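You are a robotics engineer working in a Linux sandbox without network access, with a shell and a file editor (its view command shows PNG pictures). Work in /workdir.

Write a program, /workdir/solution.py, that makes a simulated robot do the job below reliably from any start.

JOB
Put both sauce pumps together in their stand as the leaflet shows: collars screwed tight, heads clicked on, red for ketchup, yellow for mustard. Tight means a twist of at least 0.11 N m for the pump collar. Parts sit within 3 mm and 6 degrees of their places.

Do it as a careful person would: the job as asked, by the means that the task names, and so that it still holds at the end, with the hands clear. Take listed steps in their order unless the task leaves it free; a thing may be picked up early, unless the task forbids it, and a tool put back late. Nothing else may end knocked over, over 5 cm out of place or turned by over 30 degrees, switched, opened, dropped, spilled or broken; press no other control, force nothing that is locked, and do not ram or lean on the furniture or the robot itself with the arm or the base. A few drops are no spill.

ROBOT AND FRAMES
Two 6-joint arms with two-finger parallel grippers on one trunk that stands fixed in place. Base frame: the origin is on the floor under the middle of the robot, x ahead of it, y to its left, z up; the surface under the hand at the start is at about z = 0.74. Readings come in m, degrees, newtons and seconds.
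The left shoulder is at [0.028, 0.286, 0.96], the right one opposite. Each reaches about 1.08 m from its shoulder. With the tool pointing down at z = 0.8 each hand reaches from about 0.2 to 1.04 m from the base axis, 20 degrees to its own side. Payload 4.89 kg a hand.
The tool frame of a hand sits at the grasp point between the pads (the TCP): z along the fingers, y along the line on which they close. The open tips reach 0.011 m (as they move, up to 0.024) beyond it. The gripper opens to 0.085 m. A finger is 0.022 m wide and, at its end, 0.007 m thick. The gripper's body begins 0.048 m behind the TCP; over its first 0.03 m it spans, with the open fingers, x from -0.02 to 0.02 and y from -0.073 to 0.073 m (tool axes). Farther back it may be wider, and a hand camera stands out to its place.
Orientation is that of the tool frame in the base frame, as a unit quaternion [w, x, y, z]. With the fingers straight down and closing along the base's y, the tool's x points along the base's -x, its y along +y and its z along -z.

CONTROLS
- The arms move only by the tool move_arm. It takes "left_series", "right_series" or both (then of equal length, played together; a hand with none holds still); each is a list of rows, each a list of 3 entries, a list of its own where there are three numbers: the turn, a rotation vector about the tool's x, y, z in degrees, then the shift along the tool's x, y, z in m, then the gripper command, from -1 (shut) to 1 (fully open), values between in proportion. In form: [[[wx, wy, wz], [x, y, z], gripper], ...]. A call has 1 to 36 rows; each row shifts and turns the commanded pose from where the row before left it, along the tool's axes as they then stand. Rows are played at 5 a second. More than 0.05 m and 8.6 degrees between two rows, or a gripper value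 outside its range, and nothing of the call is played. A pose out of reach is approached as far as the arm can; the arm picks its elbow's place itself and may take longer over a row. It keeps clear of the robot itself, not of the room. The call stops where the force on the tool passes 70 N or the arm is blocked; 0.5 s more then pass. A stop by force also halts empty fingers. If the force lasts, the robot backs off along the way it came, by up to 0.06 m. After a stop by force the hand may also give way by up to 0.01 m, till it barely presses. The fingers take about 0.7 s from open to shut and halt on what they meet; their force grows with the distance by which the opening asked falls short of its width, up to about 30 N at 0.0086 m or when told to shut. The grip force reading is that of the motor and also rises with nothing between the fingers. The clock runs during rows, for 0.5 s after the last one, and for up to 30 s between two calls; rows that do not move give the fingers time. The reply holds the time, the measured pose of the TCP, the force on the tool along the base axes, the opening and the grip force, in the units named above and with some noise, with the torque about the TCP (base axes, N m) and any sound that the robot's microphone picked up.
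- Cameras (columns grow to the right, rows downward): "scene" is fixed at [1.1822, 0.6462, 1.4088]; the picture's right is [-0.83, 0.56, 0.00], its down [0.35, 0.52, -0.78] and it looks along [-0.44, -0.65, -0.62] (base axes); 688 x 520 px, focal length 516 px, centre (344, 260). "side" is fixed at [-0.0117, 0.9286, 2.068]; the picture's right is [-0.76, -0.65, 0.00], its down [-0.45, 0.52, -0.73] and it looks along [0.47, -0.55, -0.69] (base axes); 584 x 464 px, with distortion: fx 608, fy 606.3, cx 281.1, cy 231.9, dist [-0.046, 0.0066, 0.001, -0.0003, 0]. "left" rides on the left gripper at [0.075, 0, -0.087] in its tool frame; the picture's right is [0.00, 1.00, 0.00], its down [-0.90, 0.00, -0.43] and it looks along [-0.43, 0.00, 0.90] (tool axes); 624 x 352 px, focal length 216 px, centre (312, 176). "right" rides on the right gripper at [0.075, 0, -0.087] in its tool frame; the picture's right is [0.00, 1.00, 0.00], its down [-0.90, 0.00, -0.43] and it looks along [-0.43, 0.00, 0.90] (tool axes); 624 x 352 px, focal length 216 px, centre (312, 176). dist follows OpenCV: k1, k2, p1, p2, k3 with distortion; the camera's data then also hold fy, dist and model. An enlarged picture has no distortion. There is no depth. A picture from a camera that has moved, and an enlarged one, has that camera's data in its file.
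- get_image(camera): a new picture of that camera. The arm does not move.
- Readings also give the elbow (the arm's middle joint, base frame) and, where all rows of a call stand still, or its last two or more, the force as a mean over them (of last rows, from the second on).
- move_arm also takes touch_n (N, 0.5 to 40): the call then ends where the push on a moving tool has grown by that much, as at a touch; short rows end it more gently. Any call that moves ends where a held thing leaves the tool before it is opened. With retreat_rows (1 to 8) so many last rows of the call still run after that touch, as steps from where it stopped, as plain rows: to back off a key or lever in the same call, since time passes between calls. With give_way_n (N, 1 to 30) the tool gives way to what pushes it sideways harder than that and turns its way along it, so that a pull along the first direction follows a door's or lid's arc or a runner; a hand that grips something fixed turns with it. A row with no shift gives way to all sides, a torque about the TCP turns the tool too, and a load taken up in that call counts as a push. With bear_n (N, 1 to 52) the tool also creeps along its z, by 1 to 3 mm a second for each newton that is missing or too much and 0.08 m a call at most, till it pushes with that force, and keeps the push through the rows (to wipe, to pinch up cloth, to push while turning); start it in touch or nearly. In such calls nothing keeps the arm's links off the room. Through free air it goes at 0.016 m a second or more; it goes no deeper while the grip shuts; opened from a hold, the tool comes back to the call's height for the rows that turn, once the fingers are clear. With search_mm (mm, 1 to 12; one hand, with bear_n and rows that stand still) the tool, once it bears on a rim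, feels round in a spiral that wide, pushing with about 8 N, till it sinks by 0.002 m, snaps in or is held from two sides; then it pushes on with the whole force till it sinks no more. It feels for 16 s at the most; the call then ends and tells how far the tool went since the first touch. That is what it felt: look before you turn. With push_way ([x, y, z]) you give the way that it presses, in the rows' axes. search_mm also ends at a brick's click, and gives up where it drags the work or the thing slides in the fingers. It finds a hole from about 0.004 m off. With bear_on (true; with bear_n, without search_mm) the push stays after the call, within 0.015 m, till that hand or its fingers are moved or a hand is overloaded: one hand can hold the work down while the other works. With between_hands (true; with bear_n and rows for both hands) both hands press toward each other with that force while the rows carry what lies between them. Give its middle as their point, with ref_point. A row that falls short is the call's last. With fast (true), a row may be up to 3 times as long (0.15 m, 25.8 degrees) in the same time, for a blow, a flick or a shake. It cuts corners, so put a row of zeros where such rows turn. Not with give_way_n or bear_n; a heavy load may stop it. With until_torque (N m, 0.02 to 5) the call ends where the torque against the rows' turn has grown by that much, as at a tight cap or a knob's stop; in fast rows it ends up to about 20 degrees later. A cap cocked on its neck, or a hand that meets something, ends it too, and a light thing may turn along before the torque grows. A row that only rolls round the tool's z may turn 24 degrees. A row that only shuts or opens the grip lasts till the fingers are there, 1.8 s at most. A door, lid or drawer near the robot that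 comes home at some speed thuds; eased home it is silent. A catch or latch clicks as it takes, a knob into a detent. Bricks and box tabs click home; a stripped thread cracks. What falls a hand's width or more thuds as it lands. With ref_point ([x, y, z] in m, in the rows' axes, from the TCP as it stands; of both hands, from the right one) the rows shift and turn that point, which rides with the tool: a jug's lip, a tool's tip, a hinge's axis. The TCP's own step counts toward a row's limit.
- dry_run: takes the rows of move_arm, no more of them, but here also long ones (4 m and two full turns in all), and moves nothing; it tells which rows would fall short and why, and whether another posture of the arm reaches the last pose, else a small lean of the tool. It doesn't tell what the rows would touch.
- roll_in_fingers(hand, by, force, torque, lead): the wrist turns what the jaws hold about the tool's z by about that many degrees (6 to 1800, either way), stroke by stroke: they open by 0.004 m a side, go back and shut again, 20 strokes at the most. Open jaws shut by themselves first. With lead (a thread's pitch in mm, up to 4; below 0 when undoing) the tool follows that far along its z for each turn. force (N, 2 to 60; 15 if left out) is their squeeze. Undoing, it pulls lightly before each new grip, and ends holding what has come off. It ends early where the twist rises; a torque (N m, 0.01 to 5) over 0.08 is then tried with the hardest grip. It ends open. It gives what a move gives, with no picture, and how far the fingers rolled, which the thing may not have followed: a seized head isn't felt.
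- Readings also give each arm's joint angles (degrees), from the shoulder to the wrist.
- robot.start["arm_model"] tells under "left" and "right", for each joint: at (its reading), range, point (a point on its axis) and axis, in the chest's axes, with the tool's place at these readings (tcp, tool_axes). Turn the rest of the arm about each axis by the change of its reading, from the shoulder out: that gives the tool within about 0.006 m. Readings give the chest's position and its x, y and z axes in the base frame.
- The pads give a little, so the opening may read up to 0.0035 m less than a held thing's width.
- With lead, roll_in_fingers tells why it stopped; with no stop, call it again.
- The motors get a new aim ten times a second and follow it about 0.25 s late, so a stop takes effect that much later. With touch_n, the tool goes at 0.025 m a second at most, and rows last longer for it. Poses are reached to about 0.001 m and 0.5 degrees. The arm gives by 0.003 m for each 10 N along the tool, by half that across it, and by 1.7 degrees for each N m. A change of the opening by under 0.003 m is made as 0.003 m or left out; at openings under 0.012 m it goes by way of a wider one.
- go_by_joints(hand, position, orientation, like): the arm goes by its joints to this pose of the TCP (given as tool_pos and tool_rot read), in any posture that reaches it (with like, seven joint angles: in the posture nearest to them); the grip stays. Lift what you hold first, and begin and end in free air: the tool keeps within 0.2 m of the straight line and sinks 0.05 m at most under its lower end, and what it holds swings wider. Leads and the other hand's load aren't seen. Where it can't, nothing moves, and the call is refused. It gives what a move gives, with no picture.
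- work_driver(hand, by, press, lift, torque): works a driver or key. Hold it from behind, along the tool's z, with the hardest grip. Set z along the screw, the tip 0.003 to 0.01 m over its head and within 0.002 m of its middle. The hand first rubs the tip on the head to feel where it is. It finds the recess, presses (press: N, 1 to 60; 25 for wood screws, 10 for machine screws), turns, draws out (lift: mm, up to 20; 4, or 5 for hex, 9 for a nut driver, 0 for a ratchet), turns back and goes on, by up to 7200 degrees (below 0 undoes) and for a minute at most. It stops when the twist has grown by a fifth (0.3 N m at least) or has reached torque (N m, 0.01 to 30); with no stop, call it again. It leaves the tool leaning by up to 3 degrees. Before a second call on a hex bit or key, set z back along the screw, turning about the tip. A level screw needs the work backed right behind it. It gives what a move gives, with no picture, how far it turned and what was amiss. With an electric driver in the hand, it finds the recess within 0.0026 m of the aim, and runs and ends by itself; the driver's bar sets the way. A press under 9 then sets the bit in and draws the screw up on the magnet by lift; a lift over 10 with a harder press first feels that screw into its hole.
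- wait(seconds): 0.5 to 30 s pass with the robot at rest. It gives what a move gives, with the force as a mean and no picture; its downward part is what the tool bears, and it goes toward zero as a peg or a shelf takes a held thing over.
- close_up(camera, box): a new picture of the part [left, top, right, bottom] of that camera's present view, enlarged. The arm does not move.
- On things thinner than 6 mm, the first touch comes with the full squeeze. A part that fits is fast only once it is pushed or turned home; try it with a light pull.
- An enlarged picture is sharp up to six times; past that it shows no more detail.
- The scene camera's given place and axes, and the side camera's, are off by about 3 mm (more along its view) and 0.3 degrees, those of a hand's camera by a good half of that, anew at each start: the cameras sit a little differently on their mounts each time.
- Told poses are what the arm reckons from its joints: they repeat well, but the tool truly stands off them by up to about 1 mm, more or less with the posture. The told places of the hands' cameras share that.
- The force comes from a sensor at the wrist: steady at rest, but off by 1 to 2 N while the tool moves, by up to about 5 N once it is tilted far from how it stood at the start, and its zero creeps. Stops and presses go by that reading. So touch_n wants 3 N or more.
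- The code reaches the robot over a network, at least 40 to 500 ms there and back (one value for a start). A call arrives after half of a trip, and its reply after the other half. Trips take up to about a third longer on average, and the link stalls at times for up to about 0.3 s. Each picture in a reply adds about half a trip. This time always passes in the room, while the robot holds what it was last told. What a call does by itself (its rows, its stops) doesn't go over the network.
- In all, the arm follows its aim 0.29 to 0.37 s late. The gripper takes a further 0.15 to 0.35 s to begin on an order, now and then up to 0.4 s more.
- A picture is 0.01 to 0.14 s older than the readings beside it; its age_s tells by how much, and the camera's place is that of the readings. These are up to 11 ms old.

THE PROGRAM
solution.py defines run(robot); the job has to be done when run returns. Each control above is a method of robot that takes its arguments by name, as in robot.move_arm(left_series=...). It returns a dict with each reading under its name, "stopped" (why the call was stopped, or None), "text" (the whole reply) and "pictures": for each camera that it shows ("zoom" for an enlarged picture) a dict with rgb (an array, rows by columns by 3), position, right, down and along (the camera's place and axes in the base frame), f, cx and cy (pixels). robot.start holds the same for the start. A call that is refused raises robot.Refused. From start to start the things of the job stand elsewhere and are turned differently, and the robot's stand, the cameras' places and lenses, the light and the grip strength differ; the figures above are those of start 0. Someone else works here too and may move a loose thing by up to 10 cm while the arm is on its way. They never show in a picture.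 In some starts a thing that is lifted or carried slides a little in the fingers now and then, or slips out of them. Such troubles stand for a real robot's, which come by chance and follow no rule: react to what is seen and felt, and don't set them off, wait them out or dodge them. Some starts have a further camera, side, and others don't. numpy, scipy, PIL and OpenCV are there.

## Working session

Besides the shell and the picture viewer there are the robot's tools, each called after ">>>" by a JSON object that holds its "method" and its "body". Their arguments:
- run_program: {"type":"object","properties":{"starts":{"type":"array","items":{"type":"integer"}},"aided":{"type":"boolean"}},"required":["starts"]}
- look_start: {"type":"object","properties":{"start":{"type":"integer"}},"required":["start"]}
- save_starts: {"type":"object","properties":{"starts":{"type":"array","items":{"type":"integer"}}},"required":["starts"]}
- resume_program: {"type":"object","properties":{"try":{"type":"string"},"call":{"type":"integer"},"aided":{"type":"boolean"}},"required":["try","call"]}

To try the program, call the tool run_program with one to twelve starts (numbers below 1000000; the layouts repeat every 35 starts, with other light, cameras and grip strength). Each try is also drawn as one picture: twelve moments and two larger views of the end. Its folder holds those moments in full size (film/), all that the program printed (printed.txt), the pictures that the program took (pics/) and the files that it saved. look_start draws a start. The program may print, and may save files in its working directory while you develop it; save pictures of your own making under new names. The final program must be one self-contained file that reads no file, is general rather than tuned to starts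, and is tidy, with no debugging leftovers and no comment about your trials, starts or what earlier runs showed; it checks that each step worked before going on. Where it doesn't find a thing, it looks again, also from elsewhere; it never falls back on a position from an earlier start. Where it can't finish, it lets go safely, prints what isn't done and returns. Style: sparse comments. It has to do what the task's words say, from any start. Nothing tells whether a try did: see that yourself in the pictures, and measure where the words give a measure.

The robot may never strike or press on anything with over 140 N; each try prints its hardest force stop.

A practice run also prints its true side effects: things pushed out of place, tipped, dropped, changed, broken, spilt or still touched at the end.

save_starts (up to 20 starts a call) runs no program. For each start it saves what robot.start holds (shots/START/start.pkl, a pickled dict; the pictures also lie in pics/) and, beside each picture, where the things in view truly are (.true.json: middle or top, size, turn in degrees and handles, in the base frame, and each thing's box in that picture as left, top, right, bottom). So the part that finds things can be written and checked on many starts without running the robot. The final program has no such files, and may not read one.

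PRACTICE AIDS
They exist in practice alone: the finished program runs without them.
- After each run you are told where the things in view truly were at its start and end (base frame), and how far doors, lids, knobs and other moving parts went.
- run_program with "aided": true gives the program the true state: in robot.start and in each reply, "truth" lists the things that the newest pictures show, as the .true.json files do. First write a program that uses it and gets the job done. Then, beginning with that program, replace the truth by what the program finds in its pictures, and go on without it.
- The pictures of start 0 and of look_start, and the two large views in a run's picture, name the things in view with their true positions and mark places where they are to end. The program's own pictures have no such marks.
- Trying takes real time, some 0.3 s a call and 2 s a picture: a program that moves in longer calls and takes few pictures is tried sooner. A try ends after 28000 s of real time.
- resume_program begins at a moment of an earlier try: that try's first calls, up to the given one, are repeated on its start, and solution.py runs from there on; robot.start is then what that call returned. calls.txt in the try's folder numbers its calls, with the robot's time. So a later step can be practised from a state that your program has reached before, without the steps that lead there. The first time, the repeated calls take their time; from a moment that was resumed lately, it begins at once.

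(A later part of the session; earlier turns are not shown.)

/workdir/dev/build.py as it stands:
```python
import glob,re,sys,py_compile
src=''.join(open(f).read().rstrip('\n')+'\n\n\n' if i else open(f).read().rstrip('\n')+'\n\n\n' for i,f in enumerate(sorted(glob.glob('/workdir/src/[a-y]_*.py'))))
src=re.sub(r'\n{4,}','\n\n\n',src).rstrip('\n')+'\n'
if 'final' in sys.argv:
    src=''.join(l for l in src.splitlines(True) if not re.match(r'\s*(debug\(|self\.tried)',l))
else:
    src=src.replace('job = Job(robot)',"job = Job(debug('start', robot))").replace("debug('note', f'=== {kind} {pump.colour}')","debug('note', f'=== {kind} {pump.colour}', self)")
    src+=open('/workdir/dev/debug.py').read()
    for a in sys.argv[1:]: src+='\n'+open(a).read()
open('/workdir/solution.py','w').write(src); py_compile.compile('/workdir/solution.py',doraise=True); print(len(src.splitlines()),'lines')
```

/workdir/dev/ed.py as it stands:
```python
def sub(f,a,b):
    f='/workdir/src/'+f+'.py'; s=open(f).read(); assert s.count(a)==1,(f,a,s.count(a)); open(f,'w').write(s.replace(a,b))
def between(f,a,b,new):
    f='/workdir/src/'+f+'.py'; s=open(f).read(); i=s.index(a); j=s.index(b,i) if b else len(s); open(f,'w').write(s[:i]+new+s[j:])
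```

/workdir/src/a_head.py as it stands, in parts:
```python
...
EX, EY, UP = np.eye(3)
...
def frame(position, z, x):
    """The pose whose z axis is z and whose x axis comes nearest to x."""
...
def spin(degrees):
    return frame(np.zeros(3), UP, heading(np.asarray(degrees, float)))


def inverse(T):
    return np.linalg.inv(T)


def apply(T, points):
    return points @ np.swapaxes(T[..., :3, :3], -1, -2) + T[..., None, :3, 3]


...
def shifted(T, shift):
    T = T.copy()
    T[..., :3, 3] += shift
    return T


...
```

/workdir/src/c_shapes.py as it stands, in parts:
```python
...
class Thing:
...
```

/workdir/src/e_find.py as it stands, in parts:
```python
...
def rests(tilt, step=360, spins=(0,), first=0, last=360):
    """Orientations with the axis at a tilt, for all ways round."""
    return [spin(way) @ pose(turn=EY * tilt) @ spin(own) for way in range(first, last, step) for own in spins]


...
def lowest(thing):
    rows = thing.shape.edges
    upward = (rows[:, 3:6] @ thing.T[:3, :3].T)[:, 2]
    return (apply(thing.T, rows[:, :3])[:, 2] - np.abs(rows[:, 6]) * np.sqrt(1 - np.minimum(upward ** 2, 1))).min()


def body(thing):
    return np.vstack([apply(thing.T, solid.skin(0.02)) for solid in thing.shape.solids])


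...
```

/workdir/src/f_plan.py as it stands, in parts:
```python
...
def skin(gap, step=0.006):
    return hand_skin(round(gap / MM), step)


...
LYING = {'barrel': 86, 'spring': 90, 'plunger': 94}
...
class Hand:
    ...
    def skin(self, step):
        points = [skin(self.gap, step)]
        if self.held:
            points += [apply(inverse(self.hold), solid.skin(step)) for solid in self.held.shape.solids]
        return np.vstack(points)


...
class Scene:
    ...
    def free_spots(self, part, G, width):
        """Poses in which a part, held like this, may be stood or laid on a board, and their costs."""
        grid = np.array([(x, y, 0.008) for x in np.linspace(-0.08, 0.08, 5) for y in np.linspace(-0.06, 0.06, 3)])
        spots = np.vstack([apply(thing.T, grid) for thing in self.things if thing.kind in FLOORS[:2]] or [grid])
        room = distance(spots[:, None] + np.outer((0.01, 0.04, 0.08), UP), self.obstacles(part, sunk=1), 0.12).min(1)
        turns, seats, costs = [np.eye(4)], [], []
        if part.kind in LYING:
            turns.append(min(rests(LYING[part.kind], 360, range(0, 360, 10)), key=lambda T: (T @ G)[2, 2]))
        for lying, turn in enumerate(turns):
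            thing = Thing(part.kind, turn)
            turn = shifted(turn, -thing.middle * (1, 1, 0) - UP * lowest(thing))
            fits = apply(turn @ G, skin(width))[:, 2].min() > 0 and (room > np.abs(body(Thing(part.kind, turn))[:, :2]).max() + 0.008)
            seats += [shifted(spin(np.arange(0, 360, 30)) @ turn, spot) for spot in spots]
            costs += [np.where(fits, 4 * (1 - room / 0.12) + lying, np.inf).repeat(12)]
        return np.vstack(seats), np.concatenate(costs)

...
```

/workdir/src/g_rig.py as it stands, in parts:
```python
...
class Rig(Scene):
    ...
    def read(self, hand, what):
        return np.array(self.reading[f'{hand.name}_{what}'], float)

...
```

```bash
cd /workdir; export OMP_NUM_THREADS=1 OPENBLAS_NUM_THREADS=1; python3 - <<'EOF'
exec(open('/workdir/dev/ed.py').read())
between('f_plan',"        turns, seats, costs = [np.eye(4)], [], []","        return np.vstack(seats)",'''        turns, seats, costs = [(0, np.eye(4)), (8, frame(np.zeros(3), -UP, EX) @ inverse(G))], [], []
        if part.kind in LYING:
            turns.append((1, min(rests(LYING[part.kind], 360, range(0, 360, 10)), key=lambda T: (T @ G)[2, 2])))
        for cost, turn in turns:
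            thing = Thing(part.kind, turn)
            turn = shifted(turn, -thing.middle * (1, 1, 0) - UP * lowest(thing))
            drop = max(-apply(turn @ G, skin(width))[:, 2].min(), 0)
            fits = room > np.abs(body(Thing(part.kind, turn))[:, :2]).max() + 0.008
            seats += [shifted(spin(np.arange(0, 360, 30)) @ turn, spot + UP * drop) for spot in spots]
            costs += [np.where(fits, cost + 4 * (1 - room / 0.12) + 8 * (drop > 0) + 200 * drop, np.inf).repeat(12)]
''')
EOF
python3 dev/tplan.py 8 15 25 30| grep -E 'START|coll|TROUBLE|NONE' | cut -c1-220; python3 dev/build.py
```

```text
START 8
  coll l c0.0 t0 l0/0 d0 0.2s w115 0.5s r7,10,13 0.1s W l 240 0.5s | coll r c0.0 t0 l0/0 d0 0.3s w135 0.5s r8,10,13 0.1s W r 240 0.5s
  head NONE tilt 81 at [778.8  477.95 754.82] 2.1s transfer ('left', np.float64(0.033600000000000005)) 0.3s | head r c0.1 t0 l0/0 d0 0.4s w126 0.5s r2,12,11 0.1s
START 15
  plun NONE tilt 94 at [700.6  203.73 747.37] 0.3s transfer ('left', np.float64(0.021)) 3.5s | plun r c0.0 t0 l0/0 d0 1.0s w110 0.0s r2,6,9 0.1s
  coll l c0.0 t0 l0/0 d0 0.4s w115 0.5s r6,12,17 0.1s W r 240 0.5s | coll r c0.0 t0 l0/0 d0 0.3s w50 0.4s r11,10,9 0.1s W l 240 0.5s
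START 25
  plun NONE tilt 86 at [713.1  113.12 751.86] 1.4s transfer ('left', np.float64(0.021)) 2.4s | plun r c0.0 t0 l0/0 d0 0.8s w75 0.0s r2,7,10 0.1s
  coll l c0.0 t0 l0/0 d0 0.3s w115 0.5s r7,10,11 0.1s W l 240 0.5s | coll r c0.0 t17 l17/0 d0 0.3s w35 0.5s r11,12,16 0.1s W r 240 0.5s
START 30
  coll r c0.0 t0 l10/10 d0 0.3s w55 0.4s r12,9,11 0.1s W r 144 0.7s | coll l c0.2 t19 l19/0 d0 0.3s w35 0.5s r10,12,19 0.1s W l 80 1.2s
1971 lines
```

>>> {"method": "run_program", "body": {"starts": [0,3,4,5,15,30,25,7,27,29,13,26], "aided": true}}

```text
start 0: the program ran to its end; ended at 859 s after 391 calls; force stops 0; side effects: none; picture: runs/023_start0/film.png
truly, at the start (base frame, m): sauce pump stand middle [0.755, -0.042, 0.765], turned -107.0 degrees; sauce jar middle [0.965, 0.309, 0.79], turned 76.0 degrees; steel jar cover middle [0.93, 0.175, 0.759], turned -90.0 degrees; pump barrel middle [0.803, 0.284, 0.801], turned 2.0 degrees; valve ball middle [0.814, 0.201, 0.756], turned -21.0 degrees; pump spring middle [0.846, 0.344, 0.773], turned -174.0 degrees; pump plunger middle [0.858, 0.27, 0.787], turned -95.0 degrees; sauce jar middle [0.977, -0.455, 0.79], turned -55.0 degrees; steel jar cover middle [0.928, -0.266, 0.759], turned -15.0 degrees; pump barrel middle [0.843, -0.443, 0.801], turned 75.0 degrees; valve ball middle [0.831, -0.205, 0.748], turned -21.0 degrees; pump spring middle [0.666, -0.456, 0.75], turned 79.0 degrees; pump plunger middle [0.807, -0.168, 0.748], turned 1.0 degrees; pump collar middle [0.696, 0.241, 0.754], turned 86.0 degrees; red pump head middle [0.732, 0.329, 0.759], turned -91.0 degrees; pump collar middle [0.72, -0.319, 0.756], turned 151.0 degrees
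truly, at the end (base frame, m): sauce pump stand middle [0.755, -0.042, 0.765], turned -107.0 degrees; sauce jar middle [0.773, 0.016, 0.79], turned 2.0 degrees; steel jar cover middle [0.773, 0.016, 0.838], turned -151.0 degrees; pump barrel middle [0.774, 0.017, 0.817], turned 17.0 degrees; valve ball middle [0.773, 0.017, 0.777], turned 40.0 degrees; pump spring middle [0.774, 0.017, 0.812], turned 152.0 degrees; pump plunger middle [0.774, 0.018, 0.876], turned 173.0 degrees; sauce jar middle [0.738, -0.1, 0.79], turned 51.0 degrees; steel jar cover middle [0.738, -0.1, 0.838], turned 152.0 degrees; pump barrel middle [0.738, -0.101, 0.817], turned 44.0 degrees; valve ball middle [0.738, -0.102, 0.777], turned -149.0 degrees; pump spring middle [0.738, -0.101, 0.812], turned -18.0 degrees; pump plunger middle [0.739, -0.101, 0.876], turned -64.0 degrees; pump collar middle [0.774, 0.017, 0.867], turned 94.0 degrees; red pump head middle [0.759, 0.022, 0.916], turned -106.0 degrees; pump collar middle [0.738, -0.101, 0.867], turned -141.0 degrees
Mishap: the cover could not be taken.
Both pumps are assembled.

start 3: the program ran to its end; ended at 1227 s after 553 calls; force stops 0; side effects: none; picture: runs/023_start3/film.png
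truly, at the start (base frame, m): sauce pump stand middle [0.811, 0.009, 0.765], turned -88.0 degrees; sauce jar middle [0.959, 0.417, 0.789], turned 152.0 degrees; steel jar cover middle [0.93, 0.225, 0.759], turned -90.0 degrees; pump barrel middle [0.825, 0.36, 0.801], turned -90.0 degrees; valve ball middle [0.853, 0.237, 0.756], turned -38.0 degrees; pump spring middle [0.715, 0.138, 0.75], turned 0.0 degrees; pump plunger middle [0.859, 0.304, 0.787], turned 40.0 degrees; sauce jar middle [0.998, -0.391, 0.789], turned 127.0 degrees; steel jar cover middle [0.93, -0.225, 0.759], turned -90.0 degrees; pump barrel middle [0.647, -0.234, 0.758], turned 111.0 degrees; valve ball middle [0.76, -0.154, 0.748], turned 2.0 degrees; pump spring middle [0.884, -0.394, 0.773], turned 22.0 degrees; pump plunger middle [0.646, -0.272, 0.748], turned -82.0 degrees; pump collar middle [0.738, 0.269, 0.756], turned 26.0 degrees; red pump head middle [0.74, 0.425, 0.754], turned -153.0 degrees; pump collar middle [0.75, -0.28, 0.756], turned -90.0 degrees
truly, at the end (base frame, m): sauce pump stand middle [0.811, 0.009, 0.765], turned -88.0 degrees; sauce jar middle [0.811, 0.069, 0.79], turned 46.0 degrees; steel jar cover middle [0.811, 0.069, 0.838], turned -74.0 degrees; pump barrel middle [0.812, 0.069, 0.817], turned -94.0 degrees; valve ball middle [0.812, 0.069, 0.777], turned -70.0 degrees; pump spring middle [0.812, 0.069, 0.812], turned -19.0 degrees; pump plunger middle [0.812, 0.068, 0.876], turned -23.0 degrees; sauce jar middle [0.813, -0.053, 0.79], turned 164.0 degrees; steel jar cover middle [0.814, -0.052, 0.838], turned -138.0 degrees; pump barrel middle [0.815, -0.053, 0.817], turned 17.0 degrees; valve ball middle [0.815, -0.053, 0.777], turned 25.0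 degrees; pump spring middle [0.815, -0.052, 0.812], turned 35.0 degrees; pump plunger middle [0.814, -0.052, 0.876], turned 147.0 degrees; pump collar middle [0.812, 0.069, 0.867], turned 59.0 degrees; red pump head middle [0.795, 0.067, 0.915], turned -87.0 degrees; pump collar middle [0.815, -0.053, 0.867], turned -62.0 degrees
Mishap: the right hand met something at the pump.
Mishap: the collar could not be taken.
Mishap: the left hand met something at the pump.
Mishap: the left hand met something at the pump.
Both pumps are assembled.

start 4: the program ran to its end; ended at 796 s after 358 calls; force stops 0; side effects: none; picture: runs/023_start4/film.png
truly, at the start (base frame, m): sauce pump stand middle [0.765, -0.005, 0.765], turned -91.0 degrees; sauce jar middle [0.989, 0.417, 0.789], turned -104.0 degrees; steel jar cover middle [0.93, 0.225, 0.759], turned -90.0 degrees; pump barrel middle [0.787, 0.46, 0.758], turned 180.0 degrees; valve ball middle [0.767, 0.181, 0.756], turned 56.0 degrees; pump spring middle [0.854, 0.2, 0.773], turned 99.0 degrees; pump plunger middle [0.904, 0.347, 0.787], turned 21.0 degrees; sauce jar middle [1.002, -0.404, 0.788], turned -86.0 degrees; steel jar cover middle [0.93, -0.225, 0.759], turned -90.0 degrees; pump barrel middle [0.824, -0.167, 0.801], turned -176.0 degrees; valve ball middle [0.822, -0.252, 0.756], turned 133.0 degrees; pump spring middle [0.884, -0.418, 0.765], turned 170.0 degrees; pump plunger middle [0.81, -0.462, 0.748], turned 6.0 degrees; pump collar middle [0.692, 0.254, 0.753], turned 102.0 degrees; red pump head middle [0.758, 0.317, 0.759], turned 0.0 degrees; pump collar middle [0.737, -0.274, 0.756], turned 42.0 degrees
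truly, at the end (base frame, m): sauce pump stand middle [0.765, -0.005, 0.765], turned -91.0 degrees; sauce jar middle [0.766, 0.055, 0.79], turned -169.0 degrees; steel jar cover middle [0.766, 0.055, 0.838], turned -60.0 degrees; pump barrel middle [0.766, 0.055, 0.817], turned 29.0 degrees; valve ball middle [0.767, 0.055, 0.777], turned 64.0 degrees; pump spring middle [0.766, 0.055, 0.812], turned 98.0 degrees; pump plunger middle [0.767, 0.055, 0.876], turned 17.0 degrees; sauce jar middle [0.763, -0.066, 0.79], turned -55.0 degrees; steel jar cover middle [0.763, -0.067, 0.838], turned -135.0 degrees; pump barrel middle [0.762, -0.067, 0.817], turned 166.0 degrees; valve ball middle [0.763, -0.067, 0.777], turned 158.0 degrees; pump spring middle [0.763, -0.067, 0.812], turned 134.0 degrees; pump plunger middle [0.763, -0.068, 0.876], turned 61.0 degrees; pump collar middle [0.766, 0.055, 0.867], turned 88.0 degrees; red pump head middle [0.751, 0.054, 0.916], turned -90.0 degrees; pump collar middle [0.762, -0.067, 0.867], turned -159.0 degrees
Both pumps are assembled.

start 5: the program ran to its end; ended at 918 s after 410 calls; force stops 0; side effects: none; picture: runs/023_start5/film.png
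truly, at the start (base frame, m): sauce pump stand middle [0.704, 0.012, 0.765], turned -93.0 degrees; sauce jar middle [0.913, 0.399, 0.79], turned 145.0 degrees; steel jar cover middle [0.88, 0.225, 0.759], turned -90.0 degrees; pump barrel middle [0.776, 0.316, 0.801], turned -136.0 degrees; valve ball middle [0.699, 0.186, 0.756], turned -157.0 degrees; pump spring middle [0.695, 0.279, 0.773], turned -117.0 degrees; pump plunger middle [0.644, 0.182, 0.779], turned 157.0 degrees; sauce jar middle [0.88, -0.34, 0.79], turned -90.0 degrees; steel jar cover middle [0.857, -0.22, 0.759], turned 24.0 degrees; pump barrel middle [0.715, -0.334, 0.801], turned 17.0 degrees; valve ball middle [0.758, -0.153, 0.748], turned -167.0 degrees; pump spring middle [0.716, -0.282, 0.773], turned -4.0 degrees; pump plunger middle [0.586, -0.195, 0.748], turned -78.0 degrees; pump collar middle [0.786, 0.398, 0.756], turned -170.0 degrees; red pump head middle [0.665, 0.406, 0.753], turned 8.0 degrees; pump collar middle [0.713, -0.158, 0.755], turned 176.0 degrees
truly, at the end (base frame, m): sauce pump stand middle [0.704, 0.012, 0.765], turned -93.0 degrees; sauce jar middle [0.706, 0.071, 0.79], turned 56.0 degrees; steel jar cover middle [0.706, 0.071, 0.838], turned 180.0 degrees; pump barrel middle [0.705, 0.071, 0.817], turned -165.0 degrees; valve ball middle [0.706, 0.071, 0.777], turned 129.0 degrees; pump spring middle [0.705, 0.071, 0.812], turned 122.0 degrees; pump plunger middle [0.705, 0.071, 0.876], turned -172.0 degrees; sauce jar middle [0.701, -0.049, 0.79], turned 15.0 degrees; steel jar cover middle [0.701, -0.048, 0.838], turned -6.0 degrees; pump barrel middle [0.701, -0.049, 0.817], turned 1.0 degrees; valve ball middle [0.701, -0.049, 0.777], turned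 148.0 degrees; pump spring middle [0.701, -0.049, 0.812], turned 16.0 degrees; pump plunger middle [0.7, -0.049, 0.876], turned 134.0 degrees; pump collar middle [0.705, 0.071, 0.867], turned -92.0 degrees; red pump head middle [0.688, 0.072, 0.915], turned -92.0 degrees; pump collar middle [0.701, -0.049, 0.867], turned -34.0 degrees
Mishap: the jar has slipped out.
Both pumps are assembled.

start 15: the program ran to its end; ended at 1159 s after 578 calls; force stops 0; side effects: none; picture: runs/023_start15/film.png
truly, at the start (base frame, m): sauce pump stand middle [0.775, 0.091, 0.765], turned -89.0 degrees; sauce jar middle [0.901, 0.467, 0.79], turned 5.0 degrees; steel jar cover middle [0.88, 0.325, 0.759], turned -90.0 degrees; pump barrel middle [0.714, 0.384, 0.801], turned 160.0 degrees; valve ball middle [0.806, 0.503, 0.756], turned -36.0 degrees; pump spring middle [0.626, 0.354, 0.75], turned -101.0 degrees; pump plunger middle [0.699, 0.205, 0.748], turned 5.0 degrees; sauce jar middle [0.9, -0.322, 0.789], turned -98.0 degrees; steel jar cover middle [0.911, -0.179, 0.759], turned -103.0 degrees; pump barrel middle [0.822, -0.358, 0.758], turned -151.0 degrees; valve ball middle [0.796, -0.075, 0.756], turned 109.0 degrees; pump spring middle [0.901, -0.086, 0.773], turned -70.0 degrees; pump plunger middle [0.674, -0.154, 0.787], turned -14.0 degrees; pump collar middle [0.768, 0.281, 0.756], turned 12.0 degrees; red pump head middle [0.662, 0.47, 0.759], turned 16.0 degrees; pump collar middle [0.656, -0.083, 0.756], turned -113.0 degrees
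truly, at the end (base frame, m): sauce pump stand middle [0.775, 0.091, 0.765], turned -89.0 degrees; sauce jar middle [0.775, 0.15, 0.79], turned -70.0 degrees; steel jar cover middle [0.775, 0.15, 0.838], turned -138.0 degrees; pump barrel middle [0.776, 0.15, 0.817], turned 82.0 degrees; valve ball middle [0.776, 0.151, 0.777], turned -91.0 degrees; pump spring middle [0.776, 0.15, 0.812], turned 52.0 degrees; pump plunger middle [0.777, 0.151, 0.876], turned -42.0 degrees; sauce jar middle [0.775, 0.03, 0.79], turned 1.0 degrees; steel jar cover middle [0.775, 0.03, 0.838], turned 16.0 degrees; pump barrel middle [0.773, 0.031, 0.817], turned -93.0 degrees; valve ball middle [0.773, 0.031, 0.777], turned 50.0 degrees; pump spring middle [0.774, 0.03, 0.812], turned -78.0 degrees; pump plunger middle [0.774, 0.03, 0.876], turned 61.0 degrees; pump collar middle [0.776, 0.15, 0.867], turned -64.0 degrees; red pump head middle [0.662, 0.47, 0.759], turned 16.0 degrees; pump collar middle [0.773, 0.031, 0.873], turned -38.0 degrees
Mishap: the cover has slipped out.
Mishap: the cover has slipped out.
Mishap: the plunger has slipped out.
Mishap: the left hand met something at the pump.
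Mishap: the left hand met something at the pump.
Mishap: the left hand met something at the pump.
Mishap: the left hand met something at the pump.
Mishap: the left hand met something at the pump.
Mishap: the left hand met something at the pump.
Mishap: the left hand met something at the pump.
Mishap: the left hand met something at the pump.
Mishap: the left hand met something at the pump.
Not done on the red pump: put on the head.
Not done on the yellow pump: put on the head, tighten the collar.

start 30: the program ran to its end; ended at 803 s after 517 calls; force stops 1, the hardest at 89 N; side effects: ketchup barrel is still touched; ketchup collar is still touched; picture: runs/023_start30/film.png
truly, at the start (base frame, m): sauce pump stand middle [0.873, 0.057, 0.765], turned 84.0 degrees; sauce jar middle [0.635, -0.304, 0.79], turned -87.0 degrees; steel jar cover middle [0.67, -0.175, 0.759], turned 90.0 degrees; pump barrel middle [0.775, -0.31, 0.801], turned 90.0 degrees; valve ball middle [0.81, -0.168, 0.756], turned 77.0 degrees; pump spring middle [0.837, -0.224, 0.773], turned 19.0 degrees; pump plunger middle [0.724, -0.422, 0.748], turned -170.0 degrees; sauce jar middle [0.639, 0.413, 0.79], turned -26.0 degrees; steel jar cover middle [0.67, 0.275, 0.759], turned 90.0 degrees; pump barrel middle [0.856, 0.238, 0.801], turned 170.0 degrees; valve ball middle [0.74, 0.275, 0.756], turned 67.0 degrees; pump spring middle [0.862, 0.409, 0.773], turned -105.0 degrees; pump plunger middle [0.744, 0.514, 0.748], turned 10.0 degrees; pump collar middle [0.883, -0.162, 0.756], turned -130.0 degrees; red pump head middle [0.828, -0.328, 0.759], turned -179.0 degrees; pump collar middle [0.805, 0.465, 0.754], turned -93.0 degrees
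truly, at the end (base frame, m): sauce pump stand middle [0.873, 0.057, 0.765], turned 84.0 degrees; sauce jar middle [0.866, -0.004, 0.79], turned 45.0 degrees; steel jar cover middle [0.866, -0.005, 0.838], turned 164.0 degrees; pump barrel middle [0.5, 0.419, 0.995], turned -155.0 degrees; valve ball middle [0.5, 0.42, 0.955], turned -148.0 degrees; pump spring middle [0.5, 0.419, 0.99], turned 112.0 degrees; pump plunger middle [0.497, 0.419, 1.054], turned -38.0 degrees; sauce jar middle [0.88, 0.117, 0.79], turned -102.0 degrees; steel jar cover middle [0.88, 0.117, 0.838], turned -180.0 degrees; pump barrel middle [0.88, 0.117, 0.817], turned 135.0 degrees; valve ball middle [0.88, 0.118, 0.777], turned 52.0 degrees; pump spring middle [0.88, 0.118, 0.812], turned -180.0 degrees; pump plunger middle [0.879, 0.118, 0.876], turned -135.0 degrees; pump collar middle [0.498, 0.419, 1.052], turned -36.0 degrees; red pump head middle [0.784, -0.366, 0.759], turned 179.0 degrees; pump collar middle [0.805, 0.465, 0.754], turned -93.0 degrees
Mishap: the collar is not where it was.
Mishap: the barrel is not where it was.
Mishap: the collar has slipped out.
Mishap: the barrel is not where it was.
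Mishap: the barrel is not where it was.
Mishap: the barrel is not where it was.
Mishap: the barrel is not where it was.
Mishap: the barrel is not where it was.
Mishap: the barrel is not where it was.
Not done on the red pump: put on the collar, put on the head, tighten the collar.
Not done on the yellow pump: put on the collar, put on the head, tighten the collar.

start 25: the program ran to its end; ended at 828 s after 374 calls; force stops 0; side effects: none; picture: runs/023_start25/film.png
truly, at the start (base frame, m): sauce pump stand middle [0.774, -0.016, 0.765], turned -89.0 degrees; sauce jar middle [0.915, 0.424, 0.788], turned 152.0 degrees; steel jar cover middle [0.848, 0.229, 0.759], turned -174.0 degrees; pump barrel middle [0.775, 0.36, 0.801], turned -90.0 degrees; valve ball middle [0.666, 0.333, 0.756], turned -160.0 degrees; pump spring middle [0.681, 0.434, 0.75], turned 179.0 degrees; pump plunger middle [0.714, 0.112, 0.752], turned -1.0 degrees; sauce jar middle [0.949, -0.379, 0.789], turned -36.0 degrees; steel jar cover middle [0.88, -0.225, 0.759], turned -90.0 degrees; pump barrel middle [0.653, -0.09, 0.758], turned -71.0 degrees; valve ball middle [0.673, -0.399, 0.756], turned -121.0 degrees; pump spring middle [0.804, -0.231, 0.773], turned -60.0 degrees; pump plunger middle [0.805, -0.304, 0.787], turned 26.0 degrees; pump collar middle [0.681, 0.247, 0.756], turned -132.0 degrees; red pump head middle [0.736, 0.431, 0.754], turned -176.0 degrees; pump collar middle [0.82, -0.42, 0.753], turned -78.0 degrees
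truly, at the end (base frame, m): sauce pump stand middle [0.774, -0.016, 0.765], turned -89.0 degrees; sauce jar middle [0.774, 0.045, 0.79], turned 62.0 degrees; steel jar cover middle [0.773, 0.045, 0.838], turned 170.0 degrees; pump barrel middle [0.773, 0.046, 0.817], turned -103.0 degrees; valve ball middle [0.773, 0.046, 0.777], turned -93.0 degrees; pump spring middle [0.774, 0.045, 0.812], turned 139.0 degrees; pump plunger middle [0.774, 0.045, 0.876], turned -29.0 degrees; sauce jar middle [0.776, -0.077, 0.79], turned -6.0 degrees; steel jar cover middle [0.776, -0.078, 0.838], turned -75.0 degrees; pump barrel middle [0.776, -0.079, 0.817], turned 177.0 degrees; valve ball middle [0.776, -0.079, 0.777], turned -106.0 degrees; pump spring middle [0.776, -0.078, 0.812], turned -57.0 degrees; pump plunger middle [0.776, -0.078, 0.876], turned 119.0 degrees; pump collar middle [0.773, 0.046, 0.867], turned -124.0 degrees; red pump head middle [0.758, 0.044, 0.915], turned -89.0 degrees; pump collar middle [0.776, -0.079, 0.867], turned 29.0 degrees
Both pumps are assembled.

start 7: the program ran to its end; ended at 806 s after 391 calls; force stops 0; side effects: none; picture: runs/023_start7/film.png
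truly, at the start (base frame, m): sauce pump stand middle [0.78, 0.05, 0.765], turned -90.0 degrees; sauce jar middle [0.947, 0.425, 0.789], turned 22.0 degrees; steel jar cover middle [0.88, 0.275, 0.759], turned -90.0 degrees; pump barrel middle [0.811, 0.378, 0.801], turned -77.0 degrees; valve ball middle [0.685, 0.465, 0.748], turned -11.0 degrees; pump spring middle [0.844, 0.435, 0.773], turned -67.0 degrees; pump plunger middle [0.717, 0.301, 0.787], turned -38.0 degrees; sauce jar middle [0.951, -0.304, 0.788], turned 29.0 degrees; steel jar cover middle [0.88, -0.175, 0.759], turned -90.0 degrees; pump barrel middle [0.671, -0.41, 0.758], turned -84.0 degrees; valve ball middle [0.812, -0.13, 0.756], turned 95.0 degrees; pump spring middle [0.733, -0.227, 0.773], turned 124.0 degrees; pump plunger middle [0.758, -0.101, 0.779], turned 164.0 degrees; pump collar middle [0.753, 0.208, 0.755], turned 101.0 degrees; red pump head middle [0.775, 0.46, 0.759], turned -70.0 degrees; pump collar middle [0.699, -0.159, 0.756], turned -177.0 degrees
truly, at the end (base frame, m): sauce pump stand middle [0.78, 0.05, 0.765], turned -90.0 degrees; sauce jar middle [0.78, 0.111, 0.79], turned -43.0 degrees; steel jar cover middle [0.78, 0.111, 0.838], turned -75.0 degrees; pump barrel middle [0.779, 0.111, 0.817], turned -45.0 degrees; valve ball middle [0.779, 0.111, 0.777], turned 65.0 degrees; pump spring middle [0.78, 0.111, 0.812], turned -19.0 degrees; pump plunger middle [0.779, 0.111, 0.876], turned -24.0 degrees; sauce jar middle [0.78, -0.011, 0.79], turned 58.0 degrees; steel jar cover middle [0.78, -0.011, 0.838], turned -120.0 degrees; pump barrel middle [0.78, -0.011, 0.817], turned 24.0 degrees; valve ball middle [0.78, -0.011, 0.777], turned 95.0 degrees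; pump spring middle [0.78, -0.011, 0.812], turned 103.0 degrees; pump plunger middle [0.78, -0.01, 0.876], turned 148.0 degrees; pump collar middle [0.779, 0.111, 0.873], turned 169.0 degrees; red pump head middle [0.775, 0.46, 0.759], turned -70.0 degrees; pump collar middle [0.699, -0.159, 0.756], turned -177.0 degrees
Mishap: the right hand met something at the pump.
Mishap: the right hand met something at the pump.
Mishap: the right hand met something at the pump.
Mishap: the right hand met something at the pump.
Mishap: the right hand met something at the pump.
Mishap: the right hand met something at the pump.
Mishap: the right hand met something at the pump.
Mishap: the right hand met something at the pump.
Mishap: the right hand met something at the pump.
Not done on the red pump: put on the head, tighten the collar.
Not done on the yellow pump: put on the collar, put on the head, tighten the collar.

start 27: the program ran to its end; ended at 983 s after 631 calls; force stops 0; side effects: none; picture: runs/023_start27/film.png
truly, at the start (base frame, m): sauce pump stand middle [0.712, 0.097, 0.765], turned -11.0 degrees; sauce jar middle [0.934, 0.495, 0.79], turned 42.0 degrees; steel jar cover middle [0.93, 0.325, 0.759], turned -90.0 degrees; pump barrel middle [0.79, 0.475, 0.801], turned 161.0 degrees; valve ball middle [0.805, 0.364, 0.756], turned 39.0 degrees; pump spring middle [1.019, 0.403, 0.75], turned -90.0 degrees; pump plunger middle [0.725, 0.558, 0.748], turned -18.0 degrees; sauce jar middle [0.999, -0.29, 0.789], turned -144.0 degrees; steel jar cover middle [0.93, -0.125, 0.759], turned -90.0 degrees; pump barrel middle [0.859, -0.261, 0.801], turned 105.0 degrees; valve ball middle [0.896, -0.21, 0.756], turned -110.0 degrees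; pump spring middle [0.915, -0.051, 0.765], turned 21.0 degrees; pump plunger middle [0.803, -0.128, 0.787], turned 4.0 degrees; pump collar middle [0.709, 0.288, 0.756], turned -180.0 degrees; red pump head middle [0.718, 0.399, 0.759], turned 77.0 degrees; pump collar middle [0.699, -0.119, 0.755], turned 59.0 degrees
truly, at the end (base frame, m): sauce pump stand middle [0.712, 0.097, 0.765], turned -11.0 degrees; sauce jar middle [0.653, 0.109, 0.79], turned -63.0 degrees; steel jar cover middle [0.653, 0.11, 0.838], turned -75.0 degrees; pump barrel middle [0.654, 0.109, 0.817], turned 135.0 degrees; valve ball middle [0.654, 0.109, 0.777], turned -21.0 degrees; pump spring middle [0.924, 0.326, 0.758], turned -89.0 degrees; pump plunger middle [0.725, 0.558, 0.748], turned -18.0 degrees; sauce jar middle [0.77, 0.084, 0.79], turned -102.0 degrees; steel jar cover middle [0.77, 0.084, 0.838], turned -90.0 degrees; pump barrel middle [0.771, 0.084, 0.817], turned 120.0 degrees; valve ball middle [0.77, 0.085, 0.777], turned 145.0 degrees; pump spring middle [0.654, 0.11, 0.812], turned 118.0 degrees; pump plunger middle [0.803, -0.128, 0.787], turned 4.0 degrees; pump collar middle [0.709, 0.288, 0.756], turned -180.0 degrees; red pump head middle [0.718, 0.399, 0.759], turned 77.0 degrees; pump collar middle [0.699, -0.119, 0.755], turned 59.0 degrees
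Mishap: the spring cannot be taken as it lies.
Mishap: the spring cannot be taken as it lies.
Mishap: the spring cannot be taken as it lies.
Mishap: the spring is not where it was.
Mishap: no spring is to be seen.
Mishap: no spring is to be seen.
Mishap: the spring cannot be taken as it lies.
Mishap: the spring is not where it was.
Mishap: no spring is to be seen.
Mishap: the spring is not where it was.
Mishap: no spring is to be seen.
Mishap: the spring is not where it was.
Mishap: no spring is to be seen.
Not done on the red pump: put on the plunger, put on the collar, put on the head, tighten the collar.
Not done on the yellow pump: put on the spring, put on the plunger, put on the collar, put on the head, tighten the collar.

start 29: the program ran to its end; ended at 1105 s after 453 calls; force stops 0; side effects: none; picture: runs/023_start29/film.png
truly, at the start (base frame, m): sauce pump stand middle [0.671, -0.018, 0.765], turned -178.0 degrees; sauce jar middle [0.888, 0.381, 0.79], turned 145.0 degrees; steel jar cover middle [0.88, 0.225, 0.759], turned -90.0 degrees; pump barrel middle [0.775, 0.36, 0.801], turned -90.0 degrees; valve ball middle [0.69, 0.314, 0.756], turned -22.0 degrees; pump spring middle [0.75, 0.291, 0.773], turned 62.0 degrees; pump plunger middle [0.658, 0.457, 0.748], turned 16.0 degrees; sauce jar middle [0.918, -0.403, 0.79], turned -132.0 degrees; steel jar cover middle [0.88, -0.225, 0.759], turned -90.0 degrees; pump barrel middle [0.775, -0.36, 0.801], turned -90.0 degrees; valve ball middle [0.666, -0.153, 0.748], turned 143.0 degrees; pump spring middle [0.705, -0.121, 0.75], turned 173.0 degrees; pump plunger middle [0.785, -0.111, 0.752], turned 176.0 degrees; pump collar middle [0.65, 0.233, 0.755], turned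 -6.0 degrees; red pump head middle [0.693, 0.355, 0.759], turned -90.0 degrees; pump collar middle [0.674, -0.26, 0.756], turned 6.0 degrees
truly, at the end (base frame, m): sauce pump stand middle [0.671, -0.018, 0.765], turned -178.0 degrees; sauce jar middle [0.731, -0.015, 0.79], turned 57.0 degrees; steel jar cover middle [0.73, -0.015, 0.838], turned -103.0 degrees; pump barrel middle [0.731, -0.014, 0.817], turned -60.0 degrees; valve ball middle [0.731, -0.015, 0.777], turned -142.0 degrees; pump spring middle [0.731, -0.014, 0.812], turned 66.0 degrees; pump plunger middle [0.732, -0.014, 0.876], turned 73.0 degrees; sauce jar middle [0.612, -0.022, 0.79], turned -28.0 degrees; steel jar cover middle [0.612, -0.023, 0.838], turned -60.0 degrees; pump barrel middle [0.612, -0.024, 0.817], turned -52.0 degrees; valve ball middle [0.613, -0.024, 0.777], turned -79.0 degrees; pump spring middle [0.613, -0.024, 0.812], turned -45.0 degrees; pump plunger middle [0.613, -0.023, 0.876], turned 118.0 degrees; pump collar middle [0.731, -0.014, 0.867], turned -22.0 degrees; red pump head middle [0.732, 0.003, 0.916], turned -179.0 degrees; pump collar middle [0.612, -0.024, 0.867], turned 95.0 degrees
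Mishap: the ball could not be lined up as it was held.
Mishap: the right hand met something at the pump.
Mishap: the right hand met something at the pump.
Both pumps are assembled.

start 13: the program ran to its end; ended at 905 s after 446 calls; force stops 0; side effects: none; picture: runs/023_start13/film.png
truly, at the start (base frame, m): sauce pump stand middle [0.66, -0.063, 0.765], turned 97.0 degrees; sauce jar middle [0.952, 0.355, 0.788], turned -85.0 degrees; steel jar cover middle [0.88, 0.175, 0.759], turned -90.0 degrees; pump barrel middle [0.925, 0.262, 0.801], turned 167.0 degrees; valve ball middle [0.712, 0.188, 0.756], turned 100.0 degrees; pump spring middle [0.629, 0.113, 0.75], turned 92.0 degrees; pump plunger middle [0.666, 0.216, 0.787], turned -32.0 degrees; sauce jar middle [0.915, -0.456, 0.79], turned -72.0 degrees; steel jar cover middle [0.871, -0.257, 0.759], turned -86.0 degrees; pump barrel middle [0.675, -0.379, 0.801], turned -6.0 degrees; valve ball middle [0.721, -0.29, 0.756], turned 116.0 degrees; pump spring middle [0.899, -0.36, 0.773], turned 47.0 degrees; pump plunger middle [0.821, -0.418, 0.787], turned 43.0 degrees; pump collar middle [0.763, 0.114, 0.756], turned 50.0 degrees; red pump head middle [0.787, 0.355, 0.761], turned 38.0 degrees; pump collar middle [0.645, -0.288, 0.754], turned 2.0 degrees
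truly, at the end (base frame, m): sauce pump stand middle [0.66, -0.063, 0.765], turned 97.0 degrees; sauce jar middle [0.668, -0.122, 0.79], turned -158.0 degrees; steel jar cover middle [0.668, -0.122, 0.838], turned -102.0 degrees; pump barrel middle [0.668, -0.123, 0.817], turned 59.0 degrees; valve ball middle [0.668, -0.123, 0.777], turned 55.0 degrees; pump spring middle [0.668, -0.123, 0.812], turned -16.0 degrees; pump plunger middle [0.669, -0.123, 0.876], turned -16.0 degrees; sauce jar middle [0.653, -0.003, 0.79], turned -58.0 degrees; steel jar cover middle [0.652, -0.004, 0.838], turned -41.0 degrees; pump barrel middle [0.652, -0.004, 0.817], turned -1.0 degrees; valve ball middle [0.652, -0.005, 0.777], turned -135.0 degrees; pump spring middle [0.652, -0.005, 0.812], turned 144.0 degrees; pump plunger middle [0.652, -0.004, 0.876], turned 73.0 degrees; pump collar middle [0.668, -0.123, 0.867], turned -6.0 degrees; red pump head middle [0.686, -0.121, 0.916], turned 98.0 degrees; pump collar middle [0.652, -0.004, 0.867], turned 12.0 degrees
Mishap: the spring is not where it was.
Mishap: no spring is to be seen.
Both pumps are assembled.

start 26: the program ran to its end; ended at 976 s after 477 calls; force stops 0; side effects: none; picture: runs/023_start26/film.png
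truly, at the start (base frame, m): sauce pump stand middle [0.773, -0.099, 0.765], turned -115.0 degrees; sauce jar middle [0.935, 0.287, 0.79], turned -178.0 degrees; steel jar cover middle [0.93, 0.125, 0.759], turned -90.0 degrees; pump barrel middle [0.841, 0.293, 0.801], turned 170.0 degrees; valve ball middle [0.825, 0.15, 0.756], turned 126.0 degrees; pump spring middle [0.81, 0.089, 0.773], turned 41.0 degrees; pump plunger middle [0.777, 0.197, 0.787], turned -38.0 degrees; sauce jar middle [0.967, -0.459, 0.79], turned 47.0 degrees; steel jar cover middle [0.93, -0.325, 0.759], turned -90.0 degrees; pump barrel middle [0.84, -0.566, 0.758], turned -100.0 degrees; valve ball middle [0.786, -0.417, 0.756], turned -58.0 degrees; pump spring middle [0.842, -0.348, 0.773], turned 64.0 degrees; pump plunger middle [0.712, -0.283, 0.787], turned -116.0 degrees; pump collar middle [0.718, 0.188, 0.756], turned -165.0 degrees; red pump head middle [0.683, 0.301, 0.754], turned -98.0 degrees; pump collar middle [0.699, -0.398, 0.755], turned -18.0 degrees
truly, at the end (base frame, m): sauce pump stand middle [0.773, -0.099, 0.765], turned -115.0 degrees; sauce jar middle [0.799, -0.044, 0.79], turned 108.0 degrees; steel jar cover middle [0.8, -0.044, 0.838], turned -120.0 degrees; pump barrel middle [0.8, -0.044, 0.817], turned 179.0 degrees; valve ball middle [0.8, -0.045, 0.777], turned 36.0 degrees; pump spring middle [0.8, -0.044, 0.812], turned 111.0 degrees; pump plunger middle [0.8, -0.043, 0.876], turned -47.0 degrees; sauce jar middle [0.748, -0.155, 0.79], turned 138.0 degrees; steel jar cover middle [0.748, -0.156, 0.838], turned -60.0 degrees; pump barrel middle [0.748, -0.156, 0.817], turned 20.0 degrees; valve ball middle [0.748, -0.156, 0.777], turned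 173.0 degrees; pump spring middle [0.749, -0.156, 0.812], turned 179.0 degrees; pump plunger middle [0.749, -0.156, 0.876], turned -113.0 degrees; pump collar middle [0.8, -0.044, 0.867], turned 170.0 degrees; red pump head middle [0.785, -0.036, 0.916], turned -115.0 degrees; pump collar middle [0.748, -0.156, 0.867], turned 154.0 degrees
Mishap: the barrel does not sit right.
Mishap: the head could not be lined up as it was held.
Both pumps are assembled.
```

```bash
cd /workdir; for s in 3 15 7 29; do echo "--- $s"; grep -B5 'met something' runs/023_start$s/log.txt | grep -v -E 'survey|seated|part collar|stem|twin|landmark' | cut -c1-200 | head -16; done
```

```text
--- 3
    #88 offset collar s0.44 seen 0.39 moved [-0.9  0.9  7.3] 0.0d tilt 0.0 TRUE err [ 0.5  0.2  1.3] tilt 0
  collar gap 6.9
    [244 t576.2] right at [ 798.3   72.7  860. ] F [ 1.6  4.6  0.8] gap 61.9 {'touch_n': 5}  ['the right forearm leant on something, up to 50 N', 'hardest press of base, trunk or arm so far: 45 N']
    [245 t577.4] right at [ 798.3   72.7  860.4] F [ 1.9  4.7  1. ] gap 61.9 {}  ['the right forearm leant on something, up to 39 N', 'hardest press of base, trunk or arm so far: 45 N']
    [246 t580.1] right at [ 721.6   71.2  869.1] F [ 2.7  3.8  0.6] gap 61.9 {}  ['the right forearm leant on something, up to 37 N', 'hardest press of base, trunk or arm so far: 45 N']
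  TROUBLE [246 t580.1] Trouble: the right hand met something at the pump
--
    #106 offset collar s0.42 seen 0.39 moved [ 0.  -0.7  6.2] 0.0d tilt 0.0 TRUE err [ 0.1 -0.   0.2] tilt 0
  collar gap 6.6
    [379 t857.0] left at [796.7 -52.  858.3] F [-0.1  0.1 -3.2] gap 62.4 {'touch_n': 5}  ['the left forearm leant on something, up to 47 N', 'hardest press of base, trunk or arm so far: 45 N']
    [380 t858.2] left at [796.7 -52.1 858.2] F [-0.1  0.  -3.2] gap 62.4 {}  ['the left forearm leant on something, up to 31 N', 'hardest press of base, trunk or arm so far: 45 N']
    [381 t861.0] left at [719.3 -50.8 869.2] F [ 0.8 -0.5 -3. ] gap 62.4 {}  ['the left forearm leant on something, up to 27 N', 'hardest press of base, trunk or arm so far: 45 N']
  TROUBLE [381 t861.0] Trouble: the left hand met something at the pump
--
    #108 offset collar s0.40 seen 0.39 moved [-0.2 -1.7  6.1] 0.0d tilt 0.0 TRUE err [-0.1 -1.   0.1] tilt 0
  collar gap 6.5
--- 15
    #112 offset collar s0.39 seen 0.37 moved [ 0.5 -1.   4.8] 0.0d tilt 0.0 TRUE err [ 0.1 -0.8 -1.2] tilt 0
  collar gap 6.3
    [433 t907.0] left at [ 757.9   26.2  859.3] F [-1.6  0.7 -2.5] gap 62.4 {'touch_n': 5}  ['the left forearm leant on something, up to 60 N', 'hardest press of base, trunk or arm so far: 52 N']
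    [434 t908.0] left at [ 758.7   25.3  858.7] F [-1.6  0.8 -2.1] gap 62.4 {}  ['the left forearm leant on something, up to 50 N', 'hardest press of base, trunk or arm so far: 52 N']
    [435 t910.7] left at [ 682.2   15.4  869.1] F [-1.5  0.8 -2.3] gap 62.4 {}  ['the left forearm leant on something, up to 36 N', 'hardest press of base, trunk or arm so far: 52 N']
  TROUBLE [435 t910.7] Trouble: the left hand met something at the pump
--
    #114 offset collar s0.37 seen 0.37 moved [ 0.5 -1.1  5.1] 0.0d tilt 0.0 TRUE err [ 0.1 -0.9 -0.9] tilt 0
  collar gap 6.4
    [438 t917.4] left at [ 757.1   25.3  859.1] F [-1.7  0.8 -2.3] gap 62.4 {'touch_n': 5}  ['the left forearm leant on something, up to 46 N', 'hardest press of base, trunk or arm so far: 52 N']
    [439 t918.5] left at [ 757.2   25.3  859.1] F [-1.9  0.9 -2. ] gap 62.4 {}  ['the left forearm leant on something, up to 35 N', 'hardest press of base, trunk or arm so far: 52 N']
    [440 t921.4] left at [ 681.4   14.   869.5] F [-1.2  0.2 -2.2] gap 62.4 {}  ['the left forearm leant on something, up to 33 N', 'hardest press of base, trunk or arm so far: 52 N']
  TROUBLE [440 t921.4] Trouble: the left hand met something at the pump
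--
    #117 offset collar s0.39 seen 0.37 moved [ 0.5 -1.3  5. ] 0.0d tilt 0.0 TRUE err [ 0.1 -1.1 -1. ] tilt 0
  collar gap 6.4
--- 7
    #89 offset collar s0.45 seen 0.38 moved [-0.4 -0.7  6.4] 0.0d tilt 0.0 TRUE err [-0.  -0.3  0.4] tilt 0
  collar gap 6.8
    [247 t546.3] right at [ 764.8  112.5  859.5] F [-0.3  0.2 -0.8] gap 62.0 {'touch_n': 5}  ['the right forearm leant on something, up to 55 N', 'hardest press of base, trunk or arm so far: 51 N']
    [248 t547.5] right at [ 765.   112.6  859.7] F [-0.3  0.1 -0.9] gap 62.0 {}  ['the right forearm leant on something, up to 40 N', 'hardest press of base, trunk or arm so far: 51 N']
    [249 t550.2] right at [ 687.9  110.8  868.5] F [ 0.3 -0.3 -0.5] gap 62.0 {}  ['the right forearm leant on something, up to 38 N', 'hardest press of base, trunk or arm so far: 51 N']
  TROUBLE [249 t550.2] Trouble: the right hand met something at the pump
--
    #91 offset collar s0.45 seen 0.38 moved [-0.3 -1.   6.3] 0.0d tilt 0.0 TRUE err [ 0.  -0.5  0.3] tilt 0
  collar gap 6.8
    [252 t557.2] right at [ 765.7  112.6  859.4] F [-0.2  0.5 -0.4] gap 62.0 {'touch_n': 5}  ['the right forearm leant on something, up to 46 N', 'hardest press of base, trunk or arm so far: 51 N']
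    [253 t558.3] right at [ 765.7  112.7  859.5] F [-0.3  0.5 -0.4] gap 62.0 {}  ['the right forearm leant on something, up to 34 N', 'hardest press of base, trunk or arm so far: 51 N']
    [254 t561.3] right at [ 688.3  110.5  869.4] F [-0.2 -0.2 -0.3] gap 62.0 {}  ['the right forearm leant on something, up to 29 N', 'hardest press of base, trunk or arm so far: 51 N']
  TROUBLE [254 t561.3] Trouble: the right hand met something at the pump
--
    #94 offset collar s0.48 seen 0.38 moved [-0.3 -0.9  6.5] 0.0d tilt 0.0 TRUE err [ 0.  -0.5  0.5] tilt 0
  collar gap 6.8
--- 29
    #113 offset collar s0.39 seen 0.38 moved [ 0.3 -0.3  6.1] 0.0d tilt 0.0 TRUE err [-0.1  0.2  0.1] tilt 0
  collar gap 6.5
    [349 t854.7] right at [597.2 -45.7 871.2] F [ 0.5 -3.6 -1. ] gap 61.9 {'touch_n': 5} stopped in row 16 (right hand): the arm was blocked (forearm on someth ['the right forearm leant on something, 
    [350 t855.9] right at [597.3 -45.7 871.2] F [ 0.6 -3.8 -1.1] gap 61.9 {}  ['hardest press of base, trunk or arm so far: 69 N', 'stops so far: 1']
    [351 t858.7] right at [ 558.  -113.7  886.2] F [ 1.  -3.1 -0.9] gap 61.9 {}  ['hardest press of base, trunk or arm so far: 69 N', 'stops so far: 1']
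  TROUBLE [351 t858.7] Trouble: the right hand met something at the pump
--
    #115 offset collar s0.40 seen 0.38 moved [ 0.3 -0.3  5.9] 0.0d tilt 0.0 TRUE err [-0.   0.2 -0.1] tilt 0
  collar gap 6.4
    [354 t866.4] right at [601.9 -35.9 868. ] F [ 0.7 -3.6 -1. ] gap 61.9 {'touch_n': 5} stopped in row 17 (right hand): the arm was blocked (forearm on someth ['the right forearm leant on something, 
    [355 t867.6] right at [602.  -36.1 867.9] F [ 0.7 -3.7 -1.2] gap 61.9 {}  ['hardest press of base, trunk or arm so far: 69 N', 'stops so far: 2']
    [356 t870.4] right at [ 562.2 -103.8  884.2] F [ 1.4 -3.4 -0.9] gap 61.9 {}  ['hardest press of base, trunk or arm so far: 69 N', 'stops so far: 2']
  TROUBLE [356 t870.4] Trouble: the right hand met something at the pump
```

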